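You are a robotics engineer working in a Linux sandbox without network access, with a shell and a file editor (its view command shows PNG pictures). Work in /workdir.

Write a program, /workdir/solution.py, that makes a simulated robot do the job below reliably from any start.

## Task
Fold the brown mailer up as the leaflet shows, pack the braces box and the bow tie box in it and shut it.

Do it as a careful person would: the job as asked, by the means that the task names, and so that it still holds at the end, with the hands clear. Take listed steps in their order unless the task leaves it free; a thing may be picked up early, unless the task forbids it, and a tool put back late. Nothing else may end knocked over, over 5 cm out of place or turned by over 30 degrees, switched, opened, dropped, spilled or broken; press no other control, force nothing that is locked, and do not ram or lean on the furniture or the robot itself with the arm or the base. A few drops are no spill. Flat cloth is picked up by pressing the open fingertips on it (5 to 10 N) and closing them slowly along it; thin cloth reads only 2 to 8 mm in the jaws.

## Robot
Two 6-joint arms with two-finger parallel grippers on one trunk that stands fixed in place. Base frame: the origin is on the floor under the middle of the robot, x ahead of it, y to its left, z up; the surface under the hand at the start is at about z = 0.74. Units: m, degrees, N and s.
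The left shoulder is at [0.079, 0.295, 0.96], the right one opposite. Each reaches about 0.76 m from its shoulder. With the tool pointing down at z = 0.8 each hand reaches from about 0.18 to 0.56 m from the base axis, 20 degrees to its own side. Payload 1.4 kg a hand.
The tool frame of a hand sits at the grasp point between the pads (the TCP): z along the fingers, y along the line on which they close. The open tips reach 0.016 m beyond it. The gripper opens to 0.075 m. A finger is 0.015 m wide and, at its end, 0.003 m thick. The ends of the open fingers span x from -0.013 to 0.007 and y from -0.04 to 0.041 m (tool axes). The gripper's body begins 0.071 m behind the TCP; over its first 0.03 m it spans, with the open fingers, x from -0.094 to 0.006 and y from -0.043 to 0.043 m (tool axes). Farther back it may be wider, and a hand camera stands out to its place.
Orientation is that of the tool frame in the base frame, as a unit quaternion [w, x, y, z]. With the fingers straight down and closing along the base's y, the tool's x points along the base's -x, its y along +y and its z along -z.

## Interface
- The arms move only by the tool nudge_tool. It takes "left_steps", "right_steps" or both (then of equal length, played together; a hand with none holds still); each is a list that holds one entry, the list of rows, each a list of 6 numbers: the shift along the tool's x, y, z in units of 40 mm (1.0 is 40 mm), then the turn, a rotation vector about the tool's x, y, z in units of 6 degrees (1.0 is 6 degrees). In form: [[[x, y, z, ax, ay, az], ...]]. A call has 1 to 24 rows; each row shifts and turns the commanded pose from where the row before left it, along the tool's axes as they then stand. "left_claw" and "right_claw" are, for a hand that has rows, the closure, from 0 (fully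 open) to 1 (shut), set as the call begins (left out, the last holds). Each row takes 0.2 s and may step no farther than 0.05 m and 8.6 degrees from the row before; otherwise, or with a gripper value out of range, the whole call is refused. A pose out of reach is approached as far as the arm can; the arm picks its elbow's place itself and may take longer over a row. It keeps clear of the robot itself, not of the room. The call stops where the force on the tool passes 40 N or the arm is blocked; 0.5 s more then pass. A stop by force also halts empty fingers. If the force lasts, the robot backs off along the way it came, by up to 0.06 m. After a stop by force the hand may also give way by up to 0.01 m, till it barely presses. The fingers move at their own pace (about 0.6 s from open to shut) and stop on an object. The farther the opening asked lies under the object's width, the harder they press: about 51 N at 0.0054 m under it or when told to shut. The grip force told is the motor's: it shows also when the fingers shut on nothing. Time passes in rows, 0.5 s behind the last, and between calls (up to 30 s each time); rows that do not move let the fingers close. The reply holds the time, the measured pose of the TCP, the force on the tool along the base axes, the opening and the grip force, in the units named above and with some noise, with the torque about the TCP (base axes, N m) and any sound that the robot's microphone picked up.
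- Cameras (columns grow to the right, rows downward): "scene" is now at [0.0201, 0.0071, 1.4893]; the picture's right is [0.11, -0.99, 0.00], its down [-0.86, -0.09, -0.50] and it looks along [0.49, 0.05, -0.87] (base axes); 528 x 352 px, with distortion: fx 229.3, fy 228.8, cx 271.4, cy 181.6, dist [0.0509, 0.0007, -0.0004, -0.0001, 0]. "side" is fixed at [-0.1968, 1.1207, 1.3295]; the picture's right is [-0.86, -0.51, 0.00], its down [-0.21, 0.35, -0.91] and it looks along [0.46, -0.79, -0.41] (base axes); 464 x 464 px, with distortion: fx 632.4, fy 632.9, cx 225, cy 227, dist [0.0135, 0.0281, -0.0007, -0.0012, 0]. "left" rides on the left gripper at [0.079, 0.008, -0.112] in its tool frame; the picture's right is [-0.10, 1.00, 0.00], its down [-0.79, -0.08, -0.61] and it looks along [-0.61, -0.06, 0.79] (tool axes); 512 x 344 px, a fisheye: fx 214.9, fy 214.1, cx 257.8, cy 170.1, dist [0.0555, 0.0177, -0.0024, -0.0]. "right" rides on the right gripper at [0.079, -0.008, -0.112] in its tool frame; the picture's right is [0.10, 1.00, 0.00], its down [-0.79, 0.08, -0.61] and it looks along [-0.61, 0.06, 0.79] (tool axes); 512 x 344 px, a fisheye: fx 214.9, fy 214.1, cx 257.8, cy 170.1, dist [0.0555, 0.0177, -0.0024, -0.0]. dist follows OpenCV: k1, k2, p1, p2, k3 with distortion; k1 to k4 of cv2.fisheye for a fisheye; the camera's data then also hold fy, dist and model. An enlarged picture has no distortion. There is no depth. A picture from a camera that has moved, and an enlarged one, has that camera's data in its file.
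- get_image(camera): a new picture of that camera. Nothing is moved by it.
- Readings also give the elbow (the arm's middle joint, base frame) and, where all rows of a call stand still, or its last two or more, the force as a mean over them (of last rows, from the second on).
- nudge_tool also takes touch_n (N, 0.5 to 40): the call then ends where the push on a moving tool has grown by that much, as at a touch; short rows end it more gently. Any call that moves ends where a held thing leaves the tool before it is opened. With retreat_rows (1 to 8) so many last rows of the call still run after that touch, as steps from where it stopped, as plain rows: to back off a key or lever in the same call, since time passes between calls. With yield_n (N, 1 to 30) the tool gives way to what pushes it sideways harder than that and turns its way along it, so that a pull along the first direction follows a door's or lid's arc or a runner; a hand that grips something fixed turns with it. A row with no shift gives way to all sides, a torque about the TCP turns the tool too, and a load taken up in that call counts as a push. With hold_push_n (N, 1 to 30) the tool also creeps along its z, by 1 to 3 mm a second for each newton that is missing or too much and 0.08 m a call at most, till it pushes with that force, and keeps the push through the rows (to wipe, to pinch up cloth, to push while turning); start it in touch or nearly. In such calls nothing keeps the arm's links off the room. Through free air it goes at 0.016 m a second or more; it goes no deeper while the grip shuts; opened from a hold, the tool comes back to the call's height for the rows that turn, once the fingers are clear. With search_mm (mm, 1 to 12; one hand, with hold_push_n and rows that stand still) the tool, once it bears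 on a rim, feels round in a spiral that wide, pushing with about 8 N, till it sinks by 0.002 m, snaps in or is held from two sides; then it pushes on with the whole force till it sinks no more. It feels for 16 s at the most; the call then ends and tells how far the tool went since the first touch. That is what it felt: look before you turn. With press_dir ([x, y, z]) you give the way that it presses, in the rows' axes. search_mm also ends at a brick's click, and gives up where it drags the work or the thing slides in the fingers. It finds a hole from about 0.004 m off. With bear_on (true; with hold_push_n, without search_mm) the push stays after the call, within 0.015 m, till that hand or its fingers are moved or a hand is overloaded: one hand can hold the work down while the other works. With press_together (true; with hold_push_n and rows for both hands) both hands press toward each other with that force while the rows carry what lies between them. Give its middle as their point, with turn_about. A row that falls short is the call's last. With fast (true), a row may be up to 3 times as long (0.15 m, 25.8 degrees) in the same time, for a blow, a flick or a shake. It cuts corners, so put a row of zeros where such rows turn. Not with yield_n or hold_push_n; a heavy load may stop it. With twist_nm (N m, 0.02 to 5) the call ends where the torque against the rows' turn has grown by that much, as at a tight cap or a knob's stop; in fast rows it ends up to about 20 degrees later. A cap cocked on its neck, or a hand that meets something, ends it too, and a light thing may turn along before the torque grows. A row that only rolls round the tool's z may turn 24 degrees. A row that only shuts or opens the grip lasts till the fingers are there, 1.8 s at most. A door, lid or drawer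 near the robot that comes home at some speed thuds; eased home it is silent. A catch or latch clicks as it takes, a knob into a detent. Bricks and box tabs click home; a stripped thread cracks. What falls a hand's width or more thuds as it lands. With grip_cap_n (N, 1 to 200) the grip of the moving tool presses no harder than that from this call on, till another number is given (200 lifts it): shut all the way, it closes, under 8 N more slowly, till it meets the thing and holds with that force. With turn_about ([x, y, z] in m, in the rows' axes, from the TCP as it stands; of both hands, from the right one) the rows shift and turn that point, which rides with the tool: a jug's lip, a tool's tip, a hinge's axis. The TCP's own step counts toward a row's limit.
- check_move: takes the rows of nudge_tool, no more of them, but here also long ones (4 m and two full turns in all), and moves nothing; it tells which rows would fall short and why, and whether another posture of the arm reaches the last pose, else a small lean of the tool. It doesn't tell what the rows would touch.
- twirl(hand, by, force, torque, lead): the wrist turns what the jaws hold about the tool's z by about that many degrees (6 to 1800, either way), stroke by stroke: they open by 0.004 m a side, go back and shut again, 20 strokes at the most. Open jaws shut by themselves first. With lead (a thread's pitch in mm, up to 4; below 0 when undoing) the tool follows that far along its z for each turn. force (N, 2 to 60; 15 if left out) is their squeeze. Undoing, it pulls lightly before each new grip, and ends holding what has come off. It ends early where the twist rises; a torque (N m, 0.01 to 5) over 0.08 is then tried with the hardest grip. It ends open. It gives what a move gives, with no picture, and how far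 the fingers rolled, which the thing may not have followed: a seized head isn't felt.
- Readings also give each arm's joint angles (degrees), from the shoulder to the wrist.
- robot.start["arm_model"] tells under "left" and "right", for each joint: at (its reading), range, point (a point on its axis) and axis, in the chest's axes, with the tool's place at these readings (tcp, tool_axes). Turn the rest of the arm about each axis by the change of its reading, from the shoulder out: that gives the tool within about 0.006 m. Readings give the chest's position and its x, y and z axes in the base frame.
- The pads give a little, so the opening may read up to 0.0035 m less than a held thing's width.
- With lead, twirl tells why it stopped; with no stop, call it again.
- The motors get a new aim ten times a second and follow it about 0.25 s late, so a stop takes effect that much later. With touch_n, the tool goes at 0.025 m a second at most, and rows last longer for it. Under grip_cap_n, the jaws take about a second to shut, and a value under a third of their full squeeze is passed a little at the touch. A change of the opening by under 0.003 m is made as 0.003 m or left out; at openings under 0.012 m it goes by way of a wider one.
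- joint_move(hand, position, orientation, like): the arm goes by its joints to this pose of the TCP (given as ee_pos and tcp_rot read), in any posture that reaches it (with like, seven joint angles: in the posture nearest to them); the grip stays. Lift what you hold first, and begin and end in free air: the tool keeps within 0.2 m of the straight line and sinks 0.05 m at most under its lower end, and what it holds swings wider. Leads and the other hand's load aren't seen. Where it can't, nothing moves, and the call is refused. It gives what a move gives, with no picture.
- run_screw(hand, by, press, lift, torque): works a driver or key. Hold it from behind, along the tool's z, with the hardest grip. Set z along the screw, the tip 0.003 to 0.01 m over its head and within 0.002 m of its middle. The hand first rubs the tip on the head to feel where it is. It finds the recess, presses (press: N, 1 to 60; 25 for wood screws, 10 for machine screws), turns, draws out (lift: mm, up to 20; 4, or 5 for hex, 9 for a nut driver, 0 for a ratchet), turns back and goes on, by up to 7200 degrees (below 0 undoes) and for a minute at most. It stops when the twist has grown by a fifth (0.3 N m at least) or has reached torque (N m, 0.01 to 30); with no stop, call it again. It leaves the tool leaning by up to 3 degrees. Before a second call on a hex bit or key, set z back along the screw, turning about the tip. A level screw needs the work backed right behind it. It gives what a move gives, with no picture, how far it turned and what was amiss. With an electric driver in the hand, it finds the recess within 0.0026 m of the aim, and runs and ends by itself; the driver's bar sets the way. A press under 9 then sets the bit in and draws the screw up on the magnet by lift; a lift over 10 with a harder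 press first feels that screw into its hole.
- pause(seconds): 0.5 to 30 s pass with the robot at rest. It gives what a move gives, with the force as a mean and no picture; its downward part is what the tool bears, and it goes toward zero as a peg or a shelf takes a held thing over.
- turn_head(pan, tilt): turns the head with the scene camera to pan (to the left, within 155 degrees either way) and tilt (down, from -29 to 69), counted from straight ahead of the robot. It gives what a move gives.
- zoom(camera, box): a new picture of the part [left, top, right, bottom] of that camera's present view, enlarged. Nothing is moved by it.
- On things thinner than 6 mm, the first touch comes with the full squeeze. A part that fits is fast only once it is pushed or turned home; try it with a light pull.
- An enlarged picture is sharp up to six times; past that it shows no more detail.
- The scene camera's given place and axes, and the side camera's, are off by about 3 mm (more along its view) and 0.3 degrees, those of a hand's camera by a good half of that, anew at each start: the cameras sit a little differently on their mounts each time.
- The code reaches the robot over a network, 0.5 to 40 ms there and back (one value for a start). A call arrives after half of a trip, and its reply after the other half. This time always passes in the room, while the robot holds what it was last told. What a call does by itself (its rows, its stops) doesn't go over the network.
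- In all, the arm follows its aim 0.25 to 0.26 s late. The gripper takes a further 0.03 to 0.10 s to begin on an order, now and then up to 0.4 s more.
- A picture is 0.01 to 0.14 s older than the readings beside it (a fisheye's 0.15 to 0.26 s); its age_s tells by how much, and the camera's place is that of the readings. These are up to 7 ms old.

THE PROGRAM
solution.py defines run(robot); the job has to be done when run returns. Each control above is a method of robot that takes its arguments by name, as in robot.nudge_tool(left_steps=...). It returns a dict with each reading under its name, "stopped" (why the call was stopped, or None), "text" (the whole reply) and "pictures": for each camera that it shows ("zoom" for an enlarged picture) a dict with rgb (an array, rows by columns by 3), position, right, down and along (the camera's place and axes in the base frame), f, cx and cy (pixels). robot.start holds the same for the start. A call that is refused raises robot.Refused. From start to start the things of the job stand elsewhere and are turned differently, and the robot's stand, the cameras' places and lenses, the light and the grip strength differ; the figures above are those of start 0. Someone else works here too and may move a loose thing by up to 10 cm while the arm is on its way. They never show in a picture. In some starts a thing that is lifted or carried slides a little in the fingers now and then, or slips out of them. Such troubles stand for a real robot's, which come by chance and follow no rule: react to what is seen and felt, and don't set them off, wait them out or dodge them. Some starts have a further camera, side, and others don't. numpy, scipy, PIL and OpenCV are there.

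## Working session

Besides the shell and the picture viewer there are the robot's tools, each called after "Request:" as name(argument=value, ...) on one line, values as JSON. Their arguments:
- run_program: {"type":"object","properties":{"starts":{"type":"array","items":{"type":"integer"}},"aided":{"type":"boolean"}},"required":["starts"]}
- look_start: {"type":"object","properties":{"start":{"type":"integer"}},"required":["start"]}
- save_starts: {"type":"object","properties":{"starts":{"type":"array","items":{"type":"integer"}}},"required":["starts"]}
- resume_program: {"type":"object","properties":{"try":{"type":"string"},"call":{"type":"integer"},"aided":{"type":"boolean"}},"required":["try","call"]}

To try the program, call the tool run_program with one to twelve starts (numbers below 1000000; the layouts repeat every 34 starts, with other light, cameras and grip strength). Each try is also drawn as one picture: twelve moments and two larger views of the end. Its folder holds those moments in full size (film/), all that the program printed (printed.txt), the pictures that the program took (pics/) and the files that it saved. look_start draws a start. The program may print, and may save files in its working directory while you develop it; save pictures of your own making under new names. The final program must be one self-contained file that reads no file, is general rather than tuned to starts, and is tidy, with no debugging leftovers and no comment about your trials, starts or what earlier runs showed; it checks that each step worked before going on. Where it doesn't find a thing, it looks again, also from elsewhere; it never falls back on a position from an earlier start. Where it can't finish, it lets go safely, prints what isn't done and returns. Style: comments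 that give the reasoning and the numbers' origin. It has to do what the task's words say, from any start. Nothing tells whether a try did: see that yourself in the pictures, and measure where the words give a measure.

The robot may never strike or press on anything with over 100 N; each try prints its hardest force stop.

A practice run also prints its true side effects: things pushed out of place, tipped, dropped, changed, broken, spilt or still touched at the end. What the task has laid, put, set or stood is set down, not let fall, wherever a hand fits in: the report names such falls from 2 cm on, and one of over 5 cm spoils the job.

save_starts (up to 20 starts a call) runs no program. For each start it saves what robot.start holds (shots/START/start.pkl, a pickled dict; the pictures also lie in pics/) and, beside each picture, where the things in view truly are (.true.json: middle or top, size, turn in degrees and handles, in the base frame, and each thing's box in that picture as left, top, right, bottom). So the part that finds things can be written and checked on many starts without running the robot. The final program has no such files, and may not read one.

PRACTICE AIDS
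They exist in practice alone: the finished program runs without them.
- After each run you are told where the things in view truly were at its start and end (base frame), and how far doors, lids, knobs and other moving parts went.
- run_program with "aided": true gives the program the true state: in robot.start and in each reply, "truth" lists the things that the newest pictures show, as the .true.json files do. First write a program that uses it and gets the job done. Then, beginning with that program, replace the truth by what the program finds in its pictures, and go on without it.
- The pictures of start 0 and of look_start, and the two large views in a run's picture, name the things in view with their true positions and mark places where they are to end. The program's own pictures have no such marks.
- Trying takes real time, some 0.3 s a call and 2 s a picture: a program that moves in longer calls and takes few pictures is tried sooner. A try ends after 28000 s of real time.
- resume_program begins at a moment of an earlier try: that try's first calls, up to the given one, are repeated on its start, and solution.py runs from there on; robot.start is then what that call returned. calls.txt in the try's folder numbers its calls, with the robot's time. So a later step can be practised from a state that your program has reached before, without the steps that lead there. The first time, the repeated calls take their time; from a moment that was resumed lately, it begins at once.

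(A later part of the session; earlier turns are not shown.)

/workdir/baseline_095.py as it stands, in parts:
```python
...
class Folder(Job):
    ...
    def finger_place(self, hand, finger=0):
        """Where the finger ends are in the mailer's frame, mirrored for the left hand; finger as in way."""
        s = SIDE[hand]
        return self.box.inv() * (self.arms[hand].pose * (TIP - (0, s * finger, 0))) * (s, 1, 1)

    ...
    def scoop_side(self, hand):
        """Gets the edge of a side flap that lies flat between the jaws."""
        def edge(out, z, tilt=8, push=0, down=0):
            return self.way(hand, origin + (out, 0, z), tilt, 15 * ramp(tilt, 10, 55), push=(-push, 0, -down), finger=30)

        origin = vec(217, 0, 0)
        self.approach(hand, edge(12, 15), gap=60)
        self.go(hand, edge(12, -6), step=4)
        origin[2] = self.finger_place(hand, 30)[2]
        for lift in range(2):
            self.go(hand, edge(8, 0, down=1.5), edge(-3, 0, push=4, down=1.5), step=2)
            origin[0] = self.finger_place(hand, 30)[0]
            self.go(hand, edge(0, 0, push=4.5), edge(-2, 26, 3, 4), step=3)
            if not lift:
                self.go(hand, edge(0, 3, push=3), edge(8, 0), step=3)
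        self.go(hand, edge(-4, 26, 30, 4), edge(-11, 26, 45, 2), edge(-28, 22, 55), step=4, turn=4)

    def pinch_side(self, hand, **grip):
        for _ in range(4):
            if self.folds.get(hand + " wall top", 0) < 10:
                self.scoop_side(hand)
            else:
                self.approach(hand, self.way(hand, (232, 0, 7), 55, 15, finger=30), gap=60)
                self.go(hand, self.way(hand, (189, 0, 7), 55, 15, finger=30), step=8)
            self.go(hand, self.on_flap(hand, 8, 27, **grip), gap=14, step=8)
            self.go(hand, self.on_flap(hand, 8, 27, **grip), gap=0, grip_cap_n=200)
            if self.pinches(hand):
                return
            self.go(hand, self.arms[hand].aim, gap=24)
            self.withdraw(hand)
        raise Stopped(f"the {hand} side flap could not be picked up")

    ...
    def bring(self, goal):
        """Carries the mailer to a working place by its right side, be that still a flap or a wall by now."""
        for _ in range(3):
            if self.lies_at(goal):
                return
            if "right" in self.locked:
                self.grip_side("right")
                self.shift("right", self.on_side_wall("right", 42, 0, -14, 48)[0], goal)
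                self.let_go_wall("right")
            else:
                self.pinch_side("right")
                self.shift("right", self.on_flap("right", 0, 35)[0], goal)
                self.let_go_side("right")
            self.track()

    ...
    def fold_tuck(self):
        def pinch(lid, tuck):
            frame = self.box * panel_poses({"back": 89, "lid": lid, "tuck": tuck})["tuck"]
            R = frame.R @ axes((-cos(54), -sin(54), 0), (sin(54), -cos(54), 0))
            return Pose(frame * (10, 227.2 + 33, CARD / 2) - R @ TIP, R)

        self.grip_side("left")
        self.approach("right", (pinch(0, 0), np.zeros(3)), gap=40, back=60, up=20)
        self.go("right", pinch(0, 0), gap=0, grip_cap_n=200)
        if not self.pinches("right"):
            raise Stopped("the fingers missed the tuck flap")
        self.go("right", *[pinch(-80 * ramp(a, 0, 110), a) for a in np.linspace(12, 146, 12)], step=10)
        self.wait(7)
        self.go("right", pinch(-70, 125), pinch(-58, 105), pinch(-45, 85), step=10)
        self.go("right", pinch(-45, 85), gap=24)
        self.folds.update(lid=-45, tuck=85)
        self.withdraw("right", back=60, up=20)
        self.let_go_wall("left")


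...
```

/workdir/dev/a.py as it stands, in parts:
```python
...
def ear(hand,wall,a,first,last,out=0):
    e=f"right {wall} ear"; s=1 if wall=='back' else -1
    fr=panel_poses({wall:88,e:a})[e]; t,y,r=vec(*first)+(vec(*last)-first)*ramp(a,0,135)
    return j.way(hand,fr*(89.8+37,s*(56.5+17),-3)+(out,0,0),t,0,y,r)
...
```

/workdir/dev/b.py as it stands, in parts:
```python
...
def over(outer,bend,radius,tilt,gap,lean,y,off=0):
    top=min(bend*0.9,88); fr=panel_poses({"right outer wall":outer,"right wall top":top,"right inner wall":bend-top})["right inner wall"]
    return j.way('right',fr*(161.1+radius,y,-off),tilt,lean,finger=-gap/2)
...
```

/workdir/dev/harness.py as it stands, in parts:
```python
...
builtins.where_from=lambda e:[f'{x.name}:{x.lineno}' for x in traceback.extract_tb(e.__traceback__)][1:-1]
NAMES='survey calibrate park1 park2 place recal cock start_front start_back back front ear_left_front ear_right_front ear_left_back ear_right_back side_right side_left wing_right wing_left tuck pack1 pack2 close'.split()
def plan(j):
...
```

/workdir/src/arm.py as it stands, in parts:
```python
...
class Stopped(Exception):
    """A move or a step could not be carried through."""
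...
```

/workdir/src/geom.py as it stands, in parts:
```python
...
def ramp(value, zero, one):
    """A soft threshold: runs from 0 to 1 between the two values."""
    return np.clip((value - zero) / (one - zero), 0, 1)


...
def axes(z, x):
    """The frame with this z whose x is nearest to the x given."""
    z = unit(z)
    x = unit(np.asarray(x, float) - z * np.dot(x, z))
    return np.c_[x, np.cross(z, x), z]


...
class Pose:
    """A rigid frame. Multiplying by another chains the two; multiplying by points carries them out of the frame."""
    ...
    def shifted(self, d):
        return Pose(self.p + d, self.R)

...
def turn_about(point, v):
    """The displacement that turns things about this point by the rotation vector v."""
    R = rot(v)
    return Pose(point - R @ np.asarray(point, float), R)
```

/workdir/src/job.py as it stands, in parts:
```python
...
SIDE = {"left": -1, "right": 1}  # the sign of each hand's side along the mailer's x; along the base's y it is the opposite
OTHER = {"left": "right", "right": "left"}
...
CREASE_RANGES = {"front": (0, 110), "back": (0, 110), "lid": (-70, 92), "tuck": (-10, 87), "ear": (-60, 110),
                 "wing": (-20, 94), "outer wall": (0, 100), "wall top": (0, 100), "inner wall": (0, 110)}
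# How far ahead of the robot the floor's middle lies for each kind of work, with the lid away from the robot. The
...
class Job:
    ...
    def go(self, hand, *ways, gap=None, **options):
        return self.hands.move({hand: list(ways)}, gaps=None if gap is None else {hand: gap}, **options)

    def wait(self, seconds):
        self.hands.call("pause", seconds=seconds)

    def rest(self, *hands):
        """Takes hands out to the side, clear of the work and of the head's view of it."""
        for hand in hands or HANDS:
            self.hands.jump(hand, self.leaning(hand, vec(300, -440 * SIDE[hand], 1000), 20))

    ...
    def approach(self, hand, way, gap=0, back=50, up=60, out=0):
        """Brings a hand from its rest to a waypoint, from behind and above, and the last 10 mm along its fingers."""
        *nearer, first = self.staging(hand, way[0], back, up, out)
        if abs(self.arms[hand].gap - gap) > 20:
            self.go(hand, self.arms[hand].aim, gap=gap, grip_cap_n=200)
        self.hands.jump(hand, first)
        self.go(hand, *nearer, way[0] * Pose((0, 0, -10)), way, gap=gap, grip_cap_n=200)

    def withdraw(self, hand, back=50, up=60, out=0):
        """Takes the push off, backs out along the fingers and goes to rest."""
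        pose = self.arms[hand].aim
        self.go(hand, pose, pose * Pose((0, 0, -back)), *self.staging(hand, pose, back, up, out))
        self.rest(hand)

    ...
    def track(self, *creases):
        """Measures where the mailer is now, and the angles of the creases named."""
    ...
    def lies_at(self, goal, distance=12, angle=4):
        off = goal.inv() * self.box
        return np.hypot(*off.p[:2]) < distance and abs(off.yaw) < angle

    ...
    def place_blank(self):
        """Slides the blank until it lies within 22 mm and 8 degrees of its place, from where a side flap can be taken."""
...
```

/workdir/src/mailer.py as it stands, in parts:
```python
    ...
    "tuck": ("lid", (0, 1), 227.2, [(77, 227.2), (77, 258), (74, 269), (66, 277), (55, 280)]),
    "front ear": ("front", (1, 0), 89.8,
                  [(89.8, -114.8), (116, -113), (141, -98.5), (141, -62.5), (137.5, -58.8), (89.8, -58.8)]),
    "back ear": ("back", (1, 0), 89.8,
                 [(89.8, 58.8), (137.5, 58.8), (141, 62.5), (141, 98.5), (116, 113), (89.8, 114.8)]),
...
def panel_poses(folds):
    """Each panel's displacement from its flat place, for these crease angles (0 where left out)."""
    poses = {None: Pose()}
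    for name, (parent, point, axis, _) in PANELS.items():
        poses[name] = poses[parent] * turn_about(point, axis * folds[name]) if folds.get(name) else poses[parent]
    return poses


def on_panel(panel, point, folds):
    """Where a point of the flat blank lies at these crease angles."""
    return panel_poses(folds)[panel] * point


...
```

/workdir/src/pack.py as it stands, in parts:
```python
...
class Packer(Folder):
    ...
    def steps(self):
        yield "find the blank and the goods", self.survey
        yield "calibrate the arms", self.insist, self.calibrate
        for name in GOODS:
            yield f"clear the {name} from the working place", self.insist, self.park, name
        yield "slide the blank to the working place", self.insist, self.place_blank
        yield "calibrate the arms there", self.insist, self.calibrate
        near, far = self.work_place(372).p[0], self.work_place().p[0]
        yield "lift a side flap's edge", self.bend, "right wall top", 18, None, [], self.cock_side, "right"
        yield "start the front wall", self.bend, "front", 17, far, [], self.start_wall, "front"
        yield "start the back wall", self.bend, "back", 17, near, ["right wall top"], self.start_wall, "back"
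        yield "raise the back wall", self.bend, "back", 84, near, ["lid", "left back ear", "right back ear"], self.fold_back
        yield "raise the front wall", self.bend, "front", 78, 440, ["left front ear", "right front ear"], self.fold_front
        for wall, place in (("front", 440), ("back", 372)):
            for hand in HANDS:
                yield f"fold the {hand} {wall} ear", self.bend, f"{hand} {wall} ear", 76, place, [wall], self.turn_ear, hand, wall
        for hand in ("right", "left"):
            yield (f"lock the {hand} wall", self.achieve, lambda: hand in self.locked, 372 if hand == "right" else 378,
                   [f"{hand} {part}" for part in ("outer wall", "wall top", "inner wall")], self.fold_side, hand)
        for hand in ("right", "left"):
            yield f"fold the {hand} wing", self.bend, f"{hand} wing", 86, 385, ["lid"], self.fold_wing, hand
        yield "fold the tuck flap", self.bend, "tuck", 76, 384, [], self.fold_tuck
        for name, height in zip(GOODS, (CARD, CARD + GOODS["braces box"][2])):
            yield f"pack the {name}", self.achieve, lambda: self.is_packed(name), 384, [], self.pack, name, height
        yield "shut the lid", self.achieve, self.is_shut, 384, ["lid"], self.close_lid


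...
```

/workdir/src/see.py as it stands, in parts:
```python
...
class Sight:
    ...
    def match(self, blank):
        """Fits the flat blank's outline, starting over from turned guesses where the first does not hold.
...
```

```bash
cd /workdir; cat > src/fold.py <<'E'
from job import *
# ---
# ---------------------------------------------------------------- Folding

class Folder(Job):
    """The leaflet's folds. Points are given on the flat blank's right half, with the crease distances of LAYOUT.

    Most folds are swept by a finger behind the flap. Its path is that of a spot on the flap, so it does not rub,
    and the few newtons of push take up the arm's lag and the fingers' flex.
    """

    # ---- Holding the work

    def hold(self, hand, point, tilt, lean, roll=92, gap=0, force=28, height=CARD):
        """Presses the card down with the finger ends, which come in from 50 mm above the walls.

        28 N resist some 12 N sideways at a friction of 0.45, and stay under the 40 N at which a call stops.
        """
        def way(z, force=0):
            return self.way(hand, (*point, height + z), tilt, lean, roll=roll, push=-force * UP)

        self.approach(hand, way(12), gap, back=113 - height, up=20)
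        self.go(hand, way(0), way(-2, force), step=5)
        log('  hold', self.finger_place(hand), self.arms[hand].force)  # DEV

    def release(self, hand):
        """Ends a hold, backing out to well above the walls."""
        self.withdraw(hand, back=max(50, TABLE + 120 - self.arms[hand].pose.p[2]), up=20)

    def finger_place(self, hand, finger=0):
        """Where the finger ends are in the mailer's frame, mirrored for the left hand; finger as in way."""
        s = SIDE[hand]
        return self.box.inv() * (self.arms[hand].pose * (TIP - (0, s * finger, 0))) * (s, 1, 1)

    def pinches(self, hand):
        """One layer of card reads 2 mm between the pads, and empty jaws read 0."""
        return 1 < self.arms[hand].gap < 4

    def on_side_wall(self, hand, height=21, force=0, y=0, lean=33):
        """The waypoint astride a locked side wall, whose middle lies at x = 90.5."""
        return self.way(hand, (90.5, y, height), 0, lean, push=-force * UP)

    def grip_side(self, hand, height=42, lean=48):
        """Takes a locked side wall between the jaws and presses it on the table: this also keeps the box from tipping."""
        self.approach(hand, self.on_side_wall(hand, height, 0, -14, lean), gap=30, back=25, up=45, out=60)
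        self.go(hand, self.arms[hand].aim, gap=0, grip_cap_n=200)
        self.go(hand, self.on_side_wall(hand, height, 15, -14, lean))
        log('  grip', self.arms[hand].gap, self.finger_place(hand), T())  # DEV
        if not 5 < self.arms[hand].gap < 16:  # outer wall, ear and inner wall make 9 mm
            raise Stopped(f"the fingers missed the {hand} wall")

    def let_go_wall(self, hand):
        """The push comes off before the jaws open, or the hand would drop into the box."""
        self.go(hand, self.arms[hand].aim)
        self.go(hand, self.arms[hand].aim, gap=30)
        self.withdraw(hand, back=25, up=45, out=60)

    # ---- A side flap as the handle of the flat blank

    def on_flap(self, hand, outer, bend, depth=28, lean=15, y=0):
        """The waypoint with a side flap's inner wall between the jaws, depth mm in from its edge at x = 217.

        outer is the outer wall's angle. The two creases of the wall top lie only 7 mm apart and share bend.
        """
        inner = min(bend / 2, 12)
        folds = {"right outer wall": outer, "right wall top": bend - inner, "right inner wall": inner}
        return self.way(hand, on_panel("right inner wall", (217 - depth, y, CARD / 2), folds), 90 - outer - bend, lean)

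    def scoop_side(self, hand):
        """Gets the edge of a side flap that lies flat between the jaws.

        A finger is as thick as the card and cannot get under it. So the outer finger feels for the table and then
        for the cut edge, bears on that with 4 N and lifts it by friction. 26 mm at the end of the 57 mm inner wall
        pass the crease's elastic range, so the edge stays a little off the table and a second lift gets a surer
        purchase. Then the hand tilts over and slips the finger under.
        """
        def edge(out, z, tilt=8, push=0, down=0):
            return self.way(hand, origin + (out, 0, z), tilt, 15 * ramp(tilt, 10, 55), push=(-push, 0, -down), finger=30)

        origin = vec(217, 0, 0)
        self.approach(hand, edge(12, 15), gap=60)
        self.go(hand, edge(12, -6), step=4)
        origin[2] = self.finger_place(hand, 30)[2]
        for lift in range(2):
            self.go(hand, edge(8, 0, down=1.5), edge(-3, 0, push=4, down=1.5), step=2)
            origin[0] = self.finger_place(hand, 30)[0]
            self.go(hand, edge(0, 0, push=4.5), edge(-2, 26, 3, 4), step=3)
            log('  lifted', origin, T('ro', 'rt', 'ri', 'lo', 'lt', 'li'))  # DEV
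            if not lift:
                self.go(hand, edge(0, 3, push=3), edge(8, 0), step=3)
        self.go(hand, edge(-4, 26, 30, 4), edge(-11, 26, 45, 2), edge(-28, 22, 55), step=4, turn=4)

    def pinch_side(self, hand, **grip):
        """Takes a side flap by its inner wall. From a bend of 10 degrees on, its edge is high enough to reach under."""
        for _ in range(4):
            if self.folds.get(hand + " wall top", 0) < 10:
                self.scoop_side(hand)
            else:
                self.approach(hand, self.way(hand, (232, 0, 7), 55, 15, finger=30), gap=60)
                self.go(hand, self.way(hand, (189, 0, 7), 55, 15, finger=30), step=8)
            # The jaws close in two goes, so that the lower finger stays under the flap while the hand rises.
            self.go(hand, self.on_flap(hand, 8, 27, **grip), gap=14, step=8)
            self.go(hand, self.on_flap(hand, 8, 27, **grip), gap=0, grip_cap_n=200)
            log('  pinched', self.arms[hand].gap, T('ro', 'rt', 'ri', 'lo', 'lt', 'li'))  # DEV
            if self.pinches(hand):
                return
            self.go(hand, self.arms[hand].aim, gap=24)
            self.withdraw(hand)
        raise Stopped(f"the {hand} side flap could not be picked up")

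    def let_go_side(self, hand):
        """Opens at the angle that the flap springs back to, so that it does not kick the blank away."""
        self.go(hand, self.arms[hand].aim, gap=10)
        self.go(hand, self.on_flap(hand, 0, 30))
        self.go(hand, self.on_flap(hand, 0, 30), gap=24)
        self.withdraw(hand)

    def cock_side(self, hand):
        """Makes a side flap's edge stand off the table, as the handle for the next steps: 65 degrees leave some 27.

        The other hand first holds the floor, against the push on the edge, then the outer wall, so that only the
        wall top is creased.
        """
        self.place_blank()
        self.hold(OTHER[hand], (25, 5), 20, 3, force=18)
        self.pinch_side(hand)
        self.release(OTHER[hand])
        self.hold(OTHER[hand], (-132, 0), 40, 5)
        self.go(hand, *[self.on_flap(hand, 7, b) for b in (35, 50, 65)], step=8)
        self.wait(2)
        self.go(hand, *[self.on_flap(hand, 0, b) for b in (55, 35)], step=8)
        self.folds[hand + " wall top"] = 27
        self.let_go_side(hand)
        self.release(OTHER[hand])

    def shift(self, hand, grip, goal):
        """Moves the mailer that is held at grip, lifted just enough to take that side off the table."""
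        end = goal * self.box.inv() * grip
        self.go(hand, grip, grip.shifted(3.5 * UP), end.shifted(3.5 * UP), end, step=10, turn=2)
        self.box = goal

    def bring(self, goal):
        """Carries the mailer to a working place by its right side, be that still a flap or a wall by now."""
        for _ in range(3):
            if self.lies_at(goal):
                return
            if "right" in self.locked:
                self.grip_side("right")
                self.shift("right", self.on_side_wall("right", 42, 0, -14, 48)[0], goal)
                self.let_go_wall("right")
            else:
                self.pinch_side("right")
                self.shift("right", self.on_flap("right", 0, 35)[0], goal)
                self.let_go_side("right")
            self.track()

    # ---- Front and back wall

    def start_wall(self, wall):
        """Makes a wall stand some 25 degrees off the table, so that a finger gets behind it.

        The crease is bent from its other side: the left hand keeps the wall on the table while the right tips the
        floor up to 64 degrees by its side flap. The left lets go on the way down, as the crease goes slack.
        """
        s = 1 if wall == "back" else -1
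        grip = dict(lean=8 + 22 * s, y=10)

        def tipped(*angles):
            flat = self.on_flap("right", 0, 38, **grip)[0]
            return [turn_about(self.box * (0, s * 56.5, CARD / 2), self.box.R @ (-s * a, 0, 0)) * flat for a in angles]

        self.hold("left", (-10, s * 76), 20, 3)
        self.pinch_side("right", **grip)
        self.go("right", *tipped(*range(0, 65, 8)), step=10)
        self.wait(4)
        log('  tipped', T('F', 'B', 'lid', 'ro', 'rt', 'ri'))  # DEV
        self.go("right", *tipped(50, 38, 26), step=15)
        self.release("left")
        self.go("right", *tipped(12, 0), step=10)
        self.folds[wall] = 25
        self.let_go_side("right")

    def fold_back(self):
        """Sweeps the back wall over, with the lid on it, while the right hand holds the side flap down.

        The finger starts far out under the lid, where there is most room, and works inward as the wall rises; the
        lid's crease yields some 12 degrees to it. Near 137 degrees the ears land on the side flaps. For the rest
        the finger moves to the wall itself, 46 mm from its crease, and needs 22 N to bend the ears back as well.
        """
        def behind(angle, force=0, out=0, radius=None):
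            t = ramp(angle, 32, 136)
            folds = {"back": angle, "lid": 12 * ramp(angle, 30, 55) if force and radius is None else 0}
            spot = on_panel("lid", (62 + out, 56.5 + (radius or 175 - 62 * t), -4), folds)
            push = rot((min(angle + 20, 168), 0, 0)) @ (force * UP)  # aimed a little toward the crease, so as not to slip
            return self.way("left", spot, 62 - 14 * t - out / 8, yaw=14 - 39 * t + out / 5, roll=20 * t - 20, push=push)

        start = self.folds["back"] - 8
        sweep = [behind(a, 2 + 2 * ramp(a, 100, 137)) for a in np.linspace(start + 8, 137, 12)]
        self.hold("right", (148, -5), 48, 0, gap=70)
        self.approach("left", behind(start, out=45))
        self.go("left", behind(start), *sweep, step=12)
        self.go("left", behind(132, 4, radius=80), *[behind(a, f, radius=46) for a, f in ((134, 7), (145, 14), (153, 22))],
                step=8)
        self.wait(13)  # twice the usual time, since the wall can be bent no farther
        log('  bent', self.finger_place('left'), self.arms['left'].force, T('B', 'lid', 'lw', 'rw', 'rbe', 'ro'))  # DEV
        self.go("left", behind(135, radius=46), *[behind(a) for a in (115, 100, 85, 75)], behind(75, out=85), step=20)
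        self.withdraw("left")
        self.release("right")
        self.folds.update({"back": 89, "left back ear": -22, "right back ear": -22})

    def fold_front(self):
        """Sweeps the front wall over in the same way, while the right hand holds the floor beyond its reach."""
        def behind(angle, force=0, radius=46):
            t = ramp(angle, 30, 137)
            spot = on_panel("front", (64, -56.5 - radius, -3), {"front": angle})
            push = rot((-angle - 15, 0, 0)) @ (force * UP)
            return self.way("left", spot, 42 + 19 * t, yaw=55 - 25 * t, roll=140 - 135 * t, push=push)

        sweep = [behind(a, 5 * ramp(a, 10, 40) + 2 * ramp(a, 100, 137)) for a in np.linspace(15, 137, 12)]
        self.hold("right", (8, 25), 22, 16, 105)
        self.approach("left", behind(8, radius=62), back=20, up=80)
        self.go("left", behind(8, radius=50), *sweep, behind(145, 13), behind(156, 20), step=6)
        self.wait(13)
        log('  bent', self.finger_place('left'), self.arms['left'].force, T('F', 'lfe', 'rfe'))  # DEV
        self.go("left", *[behind(a) for a in (135, 115, 95, 78)], step=15)
        self.withdraw("left", back=10, up=80)
        self.release("right")
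        self.folds.update({"front": 87, "left front ear": -10, "right front ear": -10})

    # ---- Ears

    def fold_ear(self, hand, wall):
        """Sweeps an ear in to 142 degrees, which leaves a little under 90: the side wall pushes it the rest.

        The finger starts at -45 degrees, behind an ear that has been bent back. It bears 30 to 36 mm out on the
        51 mm ear, so that its lead cannot carry it past the end, and low down, where it has little leverage on the
        wall. That still gives about a degree per newton.
        """
        ear, s = f"right {wall} ear", 1 if wall == "back" else -1
        first, last = {"front": ((41, 80, 12), (60, 10, 19)), "back": ((52, -20, 20), (57, 32, 0))}[wall]

        def behind(angle, force=0, out=0):
            frame = panel_poses({wall: self.folds[wall] + force, ear: angle})[ear]
            tilt, yaw, roll = first + (vec(*last) - first) * ramp(angle, 0, 135)
            spot = frame * (89.8 + np.interp(angle, (60, 120), (30, 36)), s * (56.5 + 18), -3)
            return self.way(hand, spot + (out, 0, 0), tilt, 0, yaw, roll, frame.R @ (force * UP))

        self.approach(hand, behind(-45, out=32), back=25, up=50)
        self.go(hand, behind(-45), *[behind(a, 3.5 * ramp(a, -20, 10)) for a in np.linspace(-20, 142, 11)], step=8)
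        self.wait(7)
        log('  bent', T(hand[0] + wall[0] + 'e', 'F', 'B'))  # DEV
        self.go(hand, *[behind(a) for a in (115, 90, 65)], step=12)
        self.withdraw(hand, back=40, up=50)
        self.folds[f"{hand} {wall} ear"], self.folds[wall] = 84, 81

    def straighten(self, wall):
        """Pushing an ear past square leans its wall outward, where the crease's friction keeps it; this pushes it back."""
        s, stance, back = {"front": (-1, (48, 0, 85, 30), 20), "back": (1, (68, 0, -10, 10), 60)}[wall]

        def behind(angle, out=0, force=0):
            frame = panel_poses({wall: angle})[wall]
            return self.way("right", frame * (76 + out, s * (56.5 + 41), -5), *stance, frame.R @ (force * UP))

        self.approach("right", behind(60, 25), back=back, up=55 - back / 2)
        self.go("right", behind(60), behind(80, 0, 1), behind(95, 0, 3), step=6)
        log('  pushed', T('F', 'B'))  # DEV
        self.go("right", behind(70), behind(70, 25), step=12)
        self.withdraw("right", back=back, up=55 - back / 2)
        self.folds[wall] = 89

    def turn_ear(self, hand, wall):
        """Folds an ear while the other hand holds the floor. The right ear comes second, so the wall is then righted."""
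        self.hold(OTHER[hand], (20, 32), 14, 24)
        self.fold_ear(hand, wall)
        if hand == "right":
            self.straighten(wall)
        self.release(OTHER[hand])

    def square_wall(self, wall):
        self.hold("left", (20, 32), 14, 24)
        self.straighten(wall)
        self.release("left")

    # ---- Side walls

    def raise_side(self, hand):
        """Lifts a side flap to 80 degrees, which leaves its outer wall at 42, and lets go of it there."""
        grip = dict(lean=30, y=-12)
        if hand == "right":
            self.hold("left", (28, 28), 32, 20, force=20)
        else:
            self.grip_side("right", 21, 33)
        self.pinch_side(hand, **grip)
        self.go(hand, *[self.on_flap(hand, a, 30 - a / 4.5, **grip) for a in range(20, 81, 12)], step=10)
        self.wait(4)
        log('  raised', T(*[hand[0] + k for k in ('o', 't', 'i', 'fe', 'be')], 'F', 'B'))  # DEV
        bend = self.folds.get(hand + " wall top", 0)
        self.go(hand, *[self.on_flap(hand, a, bend, **grip) for a in (60, 42)], step=12)
        self.go(hand, self.arms[hand].aim, gap=20)
        self.go(hand, self.on_flap(hand, 42, bend, depth=-25, **grip), step=15)
        log('  let go', T(*[hand[0] + k for k in ('o', 't', 'i', 'fe', 'be')], 'F', 'B'))  # DEV
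        self.folds[hand + " outer wall"] = 42

    def roll_side(self, hand):
        """Rolls the wall top and the inner wall over the ears.

        Both fingers go behind the flap, and the inner one pushes it up and over. The outer one stays against the
        outer wall, at x = 97, so from a bend of 90 degrees on the closing jaws draw the inner wall down to the ears.
        The hand moves 26 mm toward the back meanwhile, so that its leaning fingers clear the front wall.
        """
        def spot(outer, bend, radius, off=0):
            top = min(bend * 0.9, 92)  # the first of the two creases takes nearly all the bend until it is square
            folds = {"right outer wall": outer, "right wall top": top, "right inner wall": bend - top}
            frame = panel_poses(folds)["right inner wall"]
            return frame * (161.1 + radius, 0, -off), frame.R @ UP

        def over(outer, bend, radius, gap, off=0, force=0):
            point, inward = spot(outer, bend, radius, off)
            tilt = np.interp(outer + bend, (40, 80, 180, 250), (56, 33, 20, 0))
            t = ramp(outer + bend, 115, 205)
            return self.way(hand, point + (0, 26 * t, 0), tilt, 33 + 17 * t, push=force * inward, finger=-gap / 2)

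        outer, bend = self.folds[hand + " outer wall"], self.folds.get(hand + " wall top", 0)
        self.go(hand, over(outer, bend, 84, 20, 26), over(outer, bend, 32, 20, 18), over(55, 28, 32, 20, 3, 3),
                gap=20, step=12)
        self.go(hand, *[over(o, b, 32, 62, 3, 3) for o, b in ((72, 34), (90, 40), (90, 55), (90, 72))],
                over(90, 90, 38, 62, 0, 4), gap=62, step=8)
        for bend in (100, 112, 124, 136, 148, 160):
            gap = 97 - spot(90, bend, 42)[0][0]
            self.go(hand, over(90, bend, 42, gap, 0, 3 * ramp(bend, 170, 100)), gap=gap, step=5)
        log('  rolled', T(*[hand[0] + k for k in ('o', 't', 'i', 'fe', 'be')], 'F', 'B'))  # DEV

    def lock_side(self, hand):
        """Presses the inner wall's two tabs into the floor's slots, each of which clicks.

        They stand over the slots only while the wall is squeezed to its 9 mm, and the squeeze must be light enough
        to let the inner wall slide down. The other hand lets go first, so that the box can line itself up with the
        jaws. The push grows until both clicks are heard; failing that, other squeezes are tried.
        """
        def astride(gap, height=26, force=0):
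            return self.way(hand, (96 - gap / 2, 26, height), 0, 50, push=-force * UP)

        k = [hand[0] + k for k in ('o', 't', 'i')]  # DEV
        clicks = self.hands.clicks
        self.go(hand, astride(26), gap=26, step=6)
        if hand == "left":
            self.let_go_wall("right")
        else:
            self.release("left")
        for gap in (21, 16, 12):
            self.go(hand, astride(gap), gap=gap, step=6)
        for squeeze in (12, 12, 8, 20):
            self.go(hand, astride(12, 22), gap=0, grip_cap_n=squeeze)
            self.wait(1)  # capped jaws take a second to shut
            with suppress(Stopped):  # a stop by force only ends this push
                for force, gap in ((4, None), (10, None), (16, None), (22, None), (14, None), (14, 14)):
                    if self.hands.clicks < clicks + 2:
                        self.go(hand, astride(12, 12, force), gap=gap, step=3)
                        log('  pressed', force, round(self.arms[hand].gap, 1), self.finger_place(hand), self.arms[hand].force, A(*k), T('F', 'B'), self.hands.clicks - clicks)  # DEV
            self.go(hand, astride(12, 22), step=5)
            if self.hands.clicks >= clicks + 2:
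                self.locked.add(hand)
                # The wall clamps the ears, which squares the walls that they hang on.
                self.folds.update(front=90, back=89, lid=0)
                break
        parts = "outer wall", "wall top", "inner wall", "front ear", "back ear"
        self.folds.update({f"{hand} {part}": 90 for part in parts})
        self.let_go_wall(hand)

    def fold_side(self, hand):
        self.raise_side(hand)
        self.roll_side(hand)
        self.lock_side(hand)

    # ---- The lid's flaps

    def fold_wing(self, hand):
        """Folds a wing of the upright lid a little past square, so that it will pass inside the side wall.

        The near finger sweeps it to 127 degrees, with the lid yielding a few degrees on the way. Pushing on would
        only swing the lid back; but the far finger is behind the lid by then, and the jaws close the rest, to 160.
        """
        def behind(angle, force=0, out=0, gap=60):
            lid = self.folds.get("lid", 0) + np.interp(angle, (0, 30, 90, 127, 140), (0, 7, 2, -4, 0)) * (force > 0)
            frame = panel_poses({"back": 89, "lid": lid, "right wing": angle})["right wing"]
            spot = frame * (82 + 36, 117.5 + 45, -2) + (out, 0, 0)
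            pose, push = self.way(hand, spot, 59, 0, -3, -90, frame.R @ (force * UP))
            return pose.shifted(self.box.R @ (0, gap / 2, 0)), push

        k = ('B', 'lid', 'tuck', hand[0] + 'w')  # DEV
        self.grip_side(OTHER[hand])
        self.approach(hand, behind(-25, out=35), gap=60, back=30, up=15)
        self.go(hand, behind(-25), *[behind(a, 1 + 3 * ramp(a, 0, 20)) for a in np.linspace(0, 127, 9)], step=8)
        log('  pushed', T(*k))  # DEV
        for angle, gap in ((137, 42), (147, 29), (160, 14)):
            self.go(hand, behind(angle, 2, gap=gap), gap=gap, step=5)
        self.wait(7)
        log('  bent', T(*k))  # DEV
        self.go(hand, behind(127), *[behind(a) for a in (100, 70)], gap=60, step=12)
        self.folds[hand + " wing"] = 94
        self.withdraw(hand, back=60, up=20)
        self.let_go_wall(OTHER[hand])

    def fold_tuck(self):
        """Pinches the tuck flap from above and aside, and turns it to 146 degrees.

        The lid swings back by 80 degrees meanwhile, so the wrist has to turn by only 66, and it stays 45 degrees
        back, which leaves the mouth free for packing.
        """
        def pinch(lid, tuck):
            frame = self.box * panel_poses({"back": 89, "lid": lid, "tuck": tuck})["tuck"]
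            R = frame.R @ axes((-cos(54), -sin(54), 0), (sin(54), -cos(54), 0))
            return Pose(frame * (10, 227.2 + 33, CARD / 2) - R @ TIP, R)

        self.grip_side("left")
        self.approach("right", (pinch(0, 0), np.zeros(3)), gap=40, back=60, up=20)
        self.go("right", pinch(0, 0), gap=0, grip_cap_n=200)
        log('  pinched', self.arms["right"].gap, T('B', 'lid', 'tuck'))  # DEV
        if not self.pinches("right"):
            raise Stopped("the fingers missed the tuck flap")
        self.go("right", *[pinch(-80 * ramp(a, 0, 110), a) for a in np.linspace(12, 146, 12)], step=10)
        self.wait(7)
        log('  bent', T('B', 'lid', 'tuck', 'rw', 'lw'))  # DEV
        self.go("right", pinch(-70, 125), pinch(-58, 105), pinch(-45, 85), step=10)
        self.go("right", pinch(-45, 85), gap=24)
        self.folds.update(lid=-45, tuck=85)
        self.withdraw("right", back=60, up=20)
        self.let_go_wall("left")
E
grep -h '  grip ' runs/09*/log.txt runs/10*/log.txt | awk '{print $2}' | sort -n | uniq -c | tr '\n' ' '; grep -h 'pressed ' runs/101*/log.txt | grep -v home | cut -c1-100 | head -12; grep -h 'share\|lit ' runs/101*/log.txt runs/094*/log.txt | sort | uniq -c | sort -k2 | awk '{printf "%s×%s ", $NF,$1}'
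```

```text
      4 8.4       5 8.5      27 8.6      12 8.7      25 8.8      13 8.9       4 9.0   pressed 4 15.0 [81.5 37.4 25.8] [-6.7 -1.7 18.1] ro=89.1 rt=77.2 ri=92.8 [391,13,0 y-91 t0] F=86 B
  pressed 10 15.0 [82.5 36.1 23.3] [-4.5 -1.1 19.5] ro=89.1 rt=77.1 ri=92.9 [391,13,0 y-91 t0] F=86 
  pressed 16 15.0 [83.7 33.3 20.1] [-1.4  0.8 19.2] ro=89.1 rt=77.0 ri=93.1 [391,13,0 y-91 t0] F=86 
  pressed 22 15.4 [83.9 32.2 17.9] [ 2.8  2.8 21.3] ro=89.1 rt=76.9 ri=93.2 [391,13,0 y-91 t0] F=86 
  pressed 14 15.0 [83.2 33.4 19.9] [ 1.4  1.8 15.2] ro=89.1 rt=76.7 ri=93.5 [391,13,0 y-91 t0] F=86 
  pressed 14 15.0 [83.1 34.  20. ] [-1.2 -1.  18. ] ro=89.1 rt=76.7 ri=93.6 [391,13,0 y-91 t0] F=86 
  pressed 4 14.7 [85.1 34.5 22.5] [-5.  -2.7 15.7] ro=89.2 rt=74.8 ri=96.7 [388,9,0 y-91 t0] F=86 B=
  pressed 10 15.0 [85.9 33.  20.1] [-3.2 -2.  17.4] ro=89.2 rt=74.7 ri=96.8 [388,9,0 y-91 t0] F=86 B
  pressed 16 15.0 [87.6 30.5 16.6] [-0.8  0.6 17.9] ro=89.2 rt=74.6 ri=97.0 [388,9,0 y-91 t0] F=86 B
  pressed 22 15.0 [86.4 28.5 13.7] [ 3.5  1.2 18.4] ro=89.2 rt=74.5 ri=97.2 [388,9,0 y-91 t0] F=86 B
  pressed 14 15.0 [84.8 29.5 15.7] [ 2.9  0.8 12.2] ro=89.2 rt=74.3 ri=97.5 [388,9,0 y-91 t0] F=86 B
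  pressed 14 15.0 [84.7 29.6 15.7] [ 2.1  0.  12.6] ro=89.2 rt=74.2 ri=97.6 [388,9,0 y-91 t0] F=86 B
110.2×1 111.2×2 111.4×1 111.7×1 111.8×1 111.9×1 112.0×2 112.3×1 112.4×3 112.5×1 112.6×2 112.7×2 113.3×1 92.5×1 93.3×2 93.6×3 93.7×1 93.8×2 94.0×2 94.1×1 94.2×1 94.8×1 95.1×2 95.6×1 95.7×1 97.8×1 0.0×19 0.01×1 0.27×2 0.28×2 0.29×6 0.3×4 0.31×3 0.32×2 0.0×20 0.27×1 0.3×4 0.31×3 0.32×5 0.33×5 0.34×1 
```

```bash
cd /workdir; cat > dev/locks.py <<'E'
import sys,glob,re
for r in sys.argv[1:]:
    for f in sorted(glob.glob(f'/workdir/runs/{r}_*/log.txt')):
        n=0; out=[]; first=None
        for l in open(f):
            if l.startswith('  pressed ') and 'home' not in l:
                n+=1; first=first or l.split()[2]
            if l.startswith('== side'): out.append(f'{n}(gap {first})'); n=0; first=None
        print(f.split('/')[-2],*out,end=' | ')
E
python3 dev/locks.py 094 101; echo; grep -A26 'rolled' runs/101_start34/log.txt | head -32 | cut -c1-150
```

```text
094_start10 | 094_start18 8(gap 13.8) 9(gap 13.7) | 094_start21 10(gap 10.3) 1(gap 8.6) | 094_start22 5(gap 8.9) 3(gap 9.6) | 094_start23 13(gap 13.1) 14(gap 14.7) | 094_start24 7(gap 14.2) 24(gap 15.0) | 094_start25 6(gap 9.9) 8(gap 13.3) | 094_start26 13(gap 13.8) 18(gap 14.7) | 094_start27 6(gap 13.3) 6(gap 9.0) | 094_start28 13(gap 14.9) 22(gap 14.9) | 101_start34 24(gap 15.0) 20(gap 15.7) | 101_start35 6(gap 8.6) 12(gap 13.2) | 101_start36 9(gap 10.0) 6(gap 14.3) | 101_start37 10(gap 13.8) 6(gap 14.3) | 101_start38 18(gap 14.4) 6(gap 14.1) | 101_start39 1(gap 9.5) 6(gap 8.5) | 101_start40 8(gap 8.4) 5(gap 8.8) | 101_start43 22(gap 14.8) 13(gap 15.1) | 101_start44 18(gap 14.0) 8(gap 10.0) | 101_start53 24(gap 13.3) 12(gap 12.9) | 
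  rolled [378,6,0 y-89 t0] ro=90 rt=98 ri=57 rfe=90 rbe=90 F=86 B=86
   ~~ 411 nudge_tool [4. 5. 0.] 0.0 achieve:119/fold_side:278/lock_side:257
   ~~ 418 nudge_tool [8. 2. 0.] -1.0 achieve:119/fold_side:278/lock_side:264
  pressed 4 15.0 [81.5 37.4 25.8] [-6.7 -1.7 18.1] ro=89.1 rt=77.2 ri=92.8 [391,13,0 y-91 t0] F=86 B=86 0
  pressed 10 15.0 [82.5 36.1 23.3] [-4.5 -1.1 19.5] ro=89.1 rt=77.1 ri=92.9 [391,13,0 y-91 t0] F=86 B=86 0
  pressed 16 15.0 [83.7 33.3 20.1] [-1.4  0.8 19.2] ro=89.1 rt=77.0 ri=93.1 [391,13,0 y-91 t0] F=86 B=86 0
  pressed 22 15.4 [83.9 32.2 17.9] [ 2.8  2.8 21.3] ro=89.1 rt=76.9 ri=93.2 [391,13,0 y-91 t0] F=86 B=86 0
  pressed 14 15.0 [83.2 33.4 19.9] [ 1.4  1.8 15.2] ro=89.1 rt=76.7 ri=93.5 [391,13,0 y-91 t0] F=86 B=86 0
  pressed 14 15.0 [83.1 34.  20. ] [-1.2 -1.  18. ] ro=89.1 rt=76.7 ri=93.6 [391,13,0 y-91 t0] F=86 B=86 0
   ~~ 424 nudge_tool [-6. -5.  1.] 0.0 achieve:119/fold_side:278/lock_side:266
  pressed 4 14.7 [85.1 34.5 22.5] [-5.  -2.7 15.7] ro=89.2 rt=74.8 ri=96.7 [388,9,0 y-91 t0] F=86 B=86 0
  pressed 10 15.0 [85.9 33.  20.1] [-3.2 -2.  17.4] ro=89.2 rt=74.7 ri=96.8 [388,9,0 y-91 t0] F=86 B=86 0
  pressed 16 15.0 [87.6 30.5 16.6] [-0.8  0.6 17.9] ro=89.2 rt=74.6 ri=97.0 [388,9,0 y-91 t0] F=86 B=86 0
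  pressed 22 15.0 [86.4 28.5 13.7] [ 3.5  1.2 18.4] ro=89.2 rt=74.5 ri=97.2 [388,9,0 y-91 t0] F=86 B=86 0
  pressed 14 15.0 [84.8 29.5 15.7] [ 2.9  0.8 12.2] ro=89.2 rt=74.3 ri=97.5 [388,9,0 y-91 t0] F=86 B=86 0
  pressed 14 15.0 [84.7 29.6 15.7] [ 2.1  0.  12.6] ro=89.2 rt=74.2 ri=97.6 [388,9,0 y-91 t0] F=86 B=86 0
   ~~ 433 nudge_tool [-8. -4.  1.] 0.0 achieve:119/fold_side:278/lock_side:266
  pressed 4 15.0 [88.2 29.6 17.2] [-2.6 -1.3 11.6] ro=89.3 rt=73.3 ri=99.2 [381,5,0 y-91 t0] F=86 B=86 0
  pressed 10 15.0 [88.8 28.  14.7] [-0.2  0.3 13.3] ro=89.3 rt=73.2 ri=99.3 [381,5,0 y-91 t0] F=86 B=86 0
  pressed 16 15.0 [89.7 25.5 12.3] [ 0.  -0.8 18.1] ro=89.3 rt=73.2 ri=99.4 [381,5,0 y-91 t0] F=86 B=86 0
  pressed 22 15.0 [91.1 22.8  8.9] [ 0.7 -0.4 22.6] ro=89.3 rt=73.2 ri=99.4 [381,5,0 y-91 t0] F=86 B=86 0
  pressed 14 15.0 [89.6 24.8 11.8] [-0.2  0.3 19.5] ro=89.3 rt=73.2 ri=99.5 [380,5,1 y-90 t0] F=86 B=86 0
  pressed 14 15.0 [89.6 24.6 11.7] [ 0.7  0.6 18.8] ro=89.3 rt=73.1 ri=99.6 [380,5,1 y-90 t0] F=86 B=86 0
   ~~ 442 nudge_tool [-4. -3.  1.] 0.0 achieve:119/fold_side:278/lock_side:266
  pressed 4 8.8 [90.2 26.9 15.1] [-3.8 -2.9 16. ] ro=90.2 rt=71.1 ri=109.0 [378,6,0 y-90 t0] F=86 B=86 0
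  pressed 10 8.8 [90.5 26.  13.4] [-5.9 -2.2 21. ] ro=89.9 rt=72.3 ri=107.8 [378,6,0 y-90 t0] F=86 B=86 0
  pressed 16 8.8 [92.4 23.2 11. ] [-1.7  0.3 22.3] ro=90.0 rt=73.9 ri=106.3 [378,6,1 y-90 t0] F=86 B=86 0
--
  rolled [373,-1,0 y-89 t0] lo=90 lt=99 li=58 lfe=90 lbe=90 F=88 B=88
   ~~ 498 nudge_tool [ 7. -1.  0.] 1.0 achieve:119/fold_side:278/lock_side:264
  pressed 4 15.7 [80.4 37.  26. ] [-7.7  1.2 18.2] lo=89.0 lt=79.3 li=89.4 [384,-4,0 y-87 t0] F=88 B=88 0
  pressed 10 15.7 [81.5 36.7 24.4] [-4.8 -0.8 19. ] lo=89.0 lt=79.3 li=89.6 [385,-4,0 y-88 t0] F=88 B=88 0
```

```bash
cd /workdir; cat > dev/locks2.py <<'E'
import sys,glob,re
for r in sys.argv[1:]:
    for f in sorted(glob.glob(f'/workdir/runs/{r}_*/log.txt')):
        rows=[]
        for l in open(f):
            m=re.match(r'  pressed (\d+) ([\d.]+) .*[rl]t=([\d.]+) [rl]i=([\d.]+).* (\d+)$',l)
            if m: rows.append(m.groups())
            if l.startswith('== side'):
                rounds=[]
                for x in rows:
                    if x[0]=='4': rounds.append([])
                    rounds[-1].append(x)
                print(f.split('/')[-2][9:],l.split()[1][5],' | '.join(f"g{float(R[0][1]):.0f}>{float(R[-1][1]):.0f} t{float(R[0][2]):.0f}>{float(R[max(0,len(R)-2)][2]):.0f} n{len(R)} c{''.join(x[4] for x in R).lstrip('0')}" for R in rounds)); rows=[]
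E
python3 dev/locks2.py 094 101
```

```text
18 r g14>16 t74>73 n6 c | g9>9 t76>76 n2 c2
18 l g14>17 t74>74 n6 c | g10>10 t69>69 n3 c2
21 r g10>14 t70>70 n6 c | g9>9 t72>78 n4 c2
21 l g9>9 t81>81 n1 c2
22 r g9>9 t77>78 n5 c2
22 l g10>9 t69>78 n3 c2
23 r g13>13 t72>72 n6 c | g13>12 t71>70 n6 c | g9>9 t80>80 n1 c2
23 l g15>15 t76>76 n6 c | g15>15 t74>74 n6 c | g9>9 t80>80 n2 c2
24 r g14>14 t75>74 n6 c | g9>9 t80>80 n1 c2
24 l g15>16 t76>76 n6 c | g15>15 t74>74 n6 c | g15>15 t72>72 n6 c | g9>14 t76>78 n6 c2
25 r g10>14 t69>69 n6 c2
25 l g13>15 t73>72 n6 c | g9>9 t77>77 n2 c2
26 r g14>16 t74>74 n6 c | g13>12 t70>69 n6 c | g9>9 t80>80 n1 c2
26 l g15>15 t76>75 n6 c | g15>15 t74>73 n6 c | g9>14 t75>77 n6 c2
27 r g13>10 t72>72 n6 c
27 l g9>14 t71>74 n6 c2
28 r g15>15 t77>76 n6 c | g15>15 t74>73 n6 c | g9>9 t80>80 n1 c2
28 l g15>15 t77>77 n6 c | g15>15 t75>74 n6 c | g15>15 t73>73 n6 c | g9>9 t76>78 n4 c2
34 r g15>15 t77>77 n6 c | g15>15 t75>74 n6 c | g15>15 t73>73 n6 c | g9>14 t71>78 n6 c2
34 l g16>16 t79>79 n6 c | g15>16 t76>76 n6 c | g15>15 t74>73 n6 c | g9>9 t80>80 n2 c2
35 r g9>14 t71>72 n6 c2
35 l g13>15 t72>72 n6 c | g10>14 t69>69 n6 c2
36 r g10>14 t70>69 n6 c | g9>9 t73>77 n3 c2
36 l g14>14 t76>75 n6 c2
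37 r g14>16 t74>73 n6 c | g9>9 t72>80 n4 c2
37 l g14>13 t75>74 n6 c2
38 r g14>15 t75>75 n6 c | g14>14 t73>72 n6 c | g9>14 t71>73 n6 c2
38 l g14>14 t75>75 n6 c2
39 r g10>10 t81>81 n1 c2
39 l g8>14 t72>73 n6 c2
40 r g8>14 t60>61 n6 c | g9>9 t80>80 n2 c2
40 l g9>9 t74>80 n5 c2
43 r g15>15 t76>76 n6 c | g15>15 t74>74 n6 c | g11>14 t70>70 n6 c | g9>9 t72>78 n4 c2
43 l g15>15 t78>77 n6 c | g15>15 t75>74 n6 c | g9>9 t80>80 n1 c2
44 r g14>16 t75>74 n6 c | g10>14 t69>69 n6 c | g9>14 t71>78 n6 c2
44 l g10>14 t69>69 n6 c | g9>9 t77>77 n2 c2
53 r g13>16 t73>73 n6 c | g13>16 t70>70 n6 c | g10>14 t69>69 n6 c | g9>14 t69>74 n6 c2
53 l g13>17 t72>71 n6 c | g10>14 t69>78 n6 c2
```

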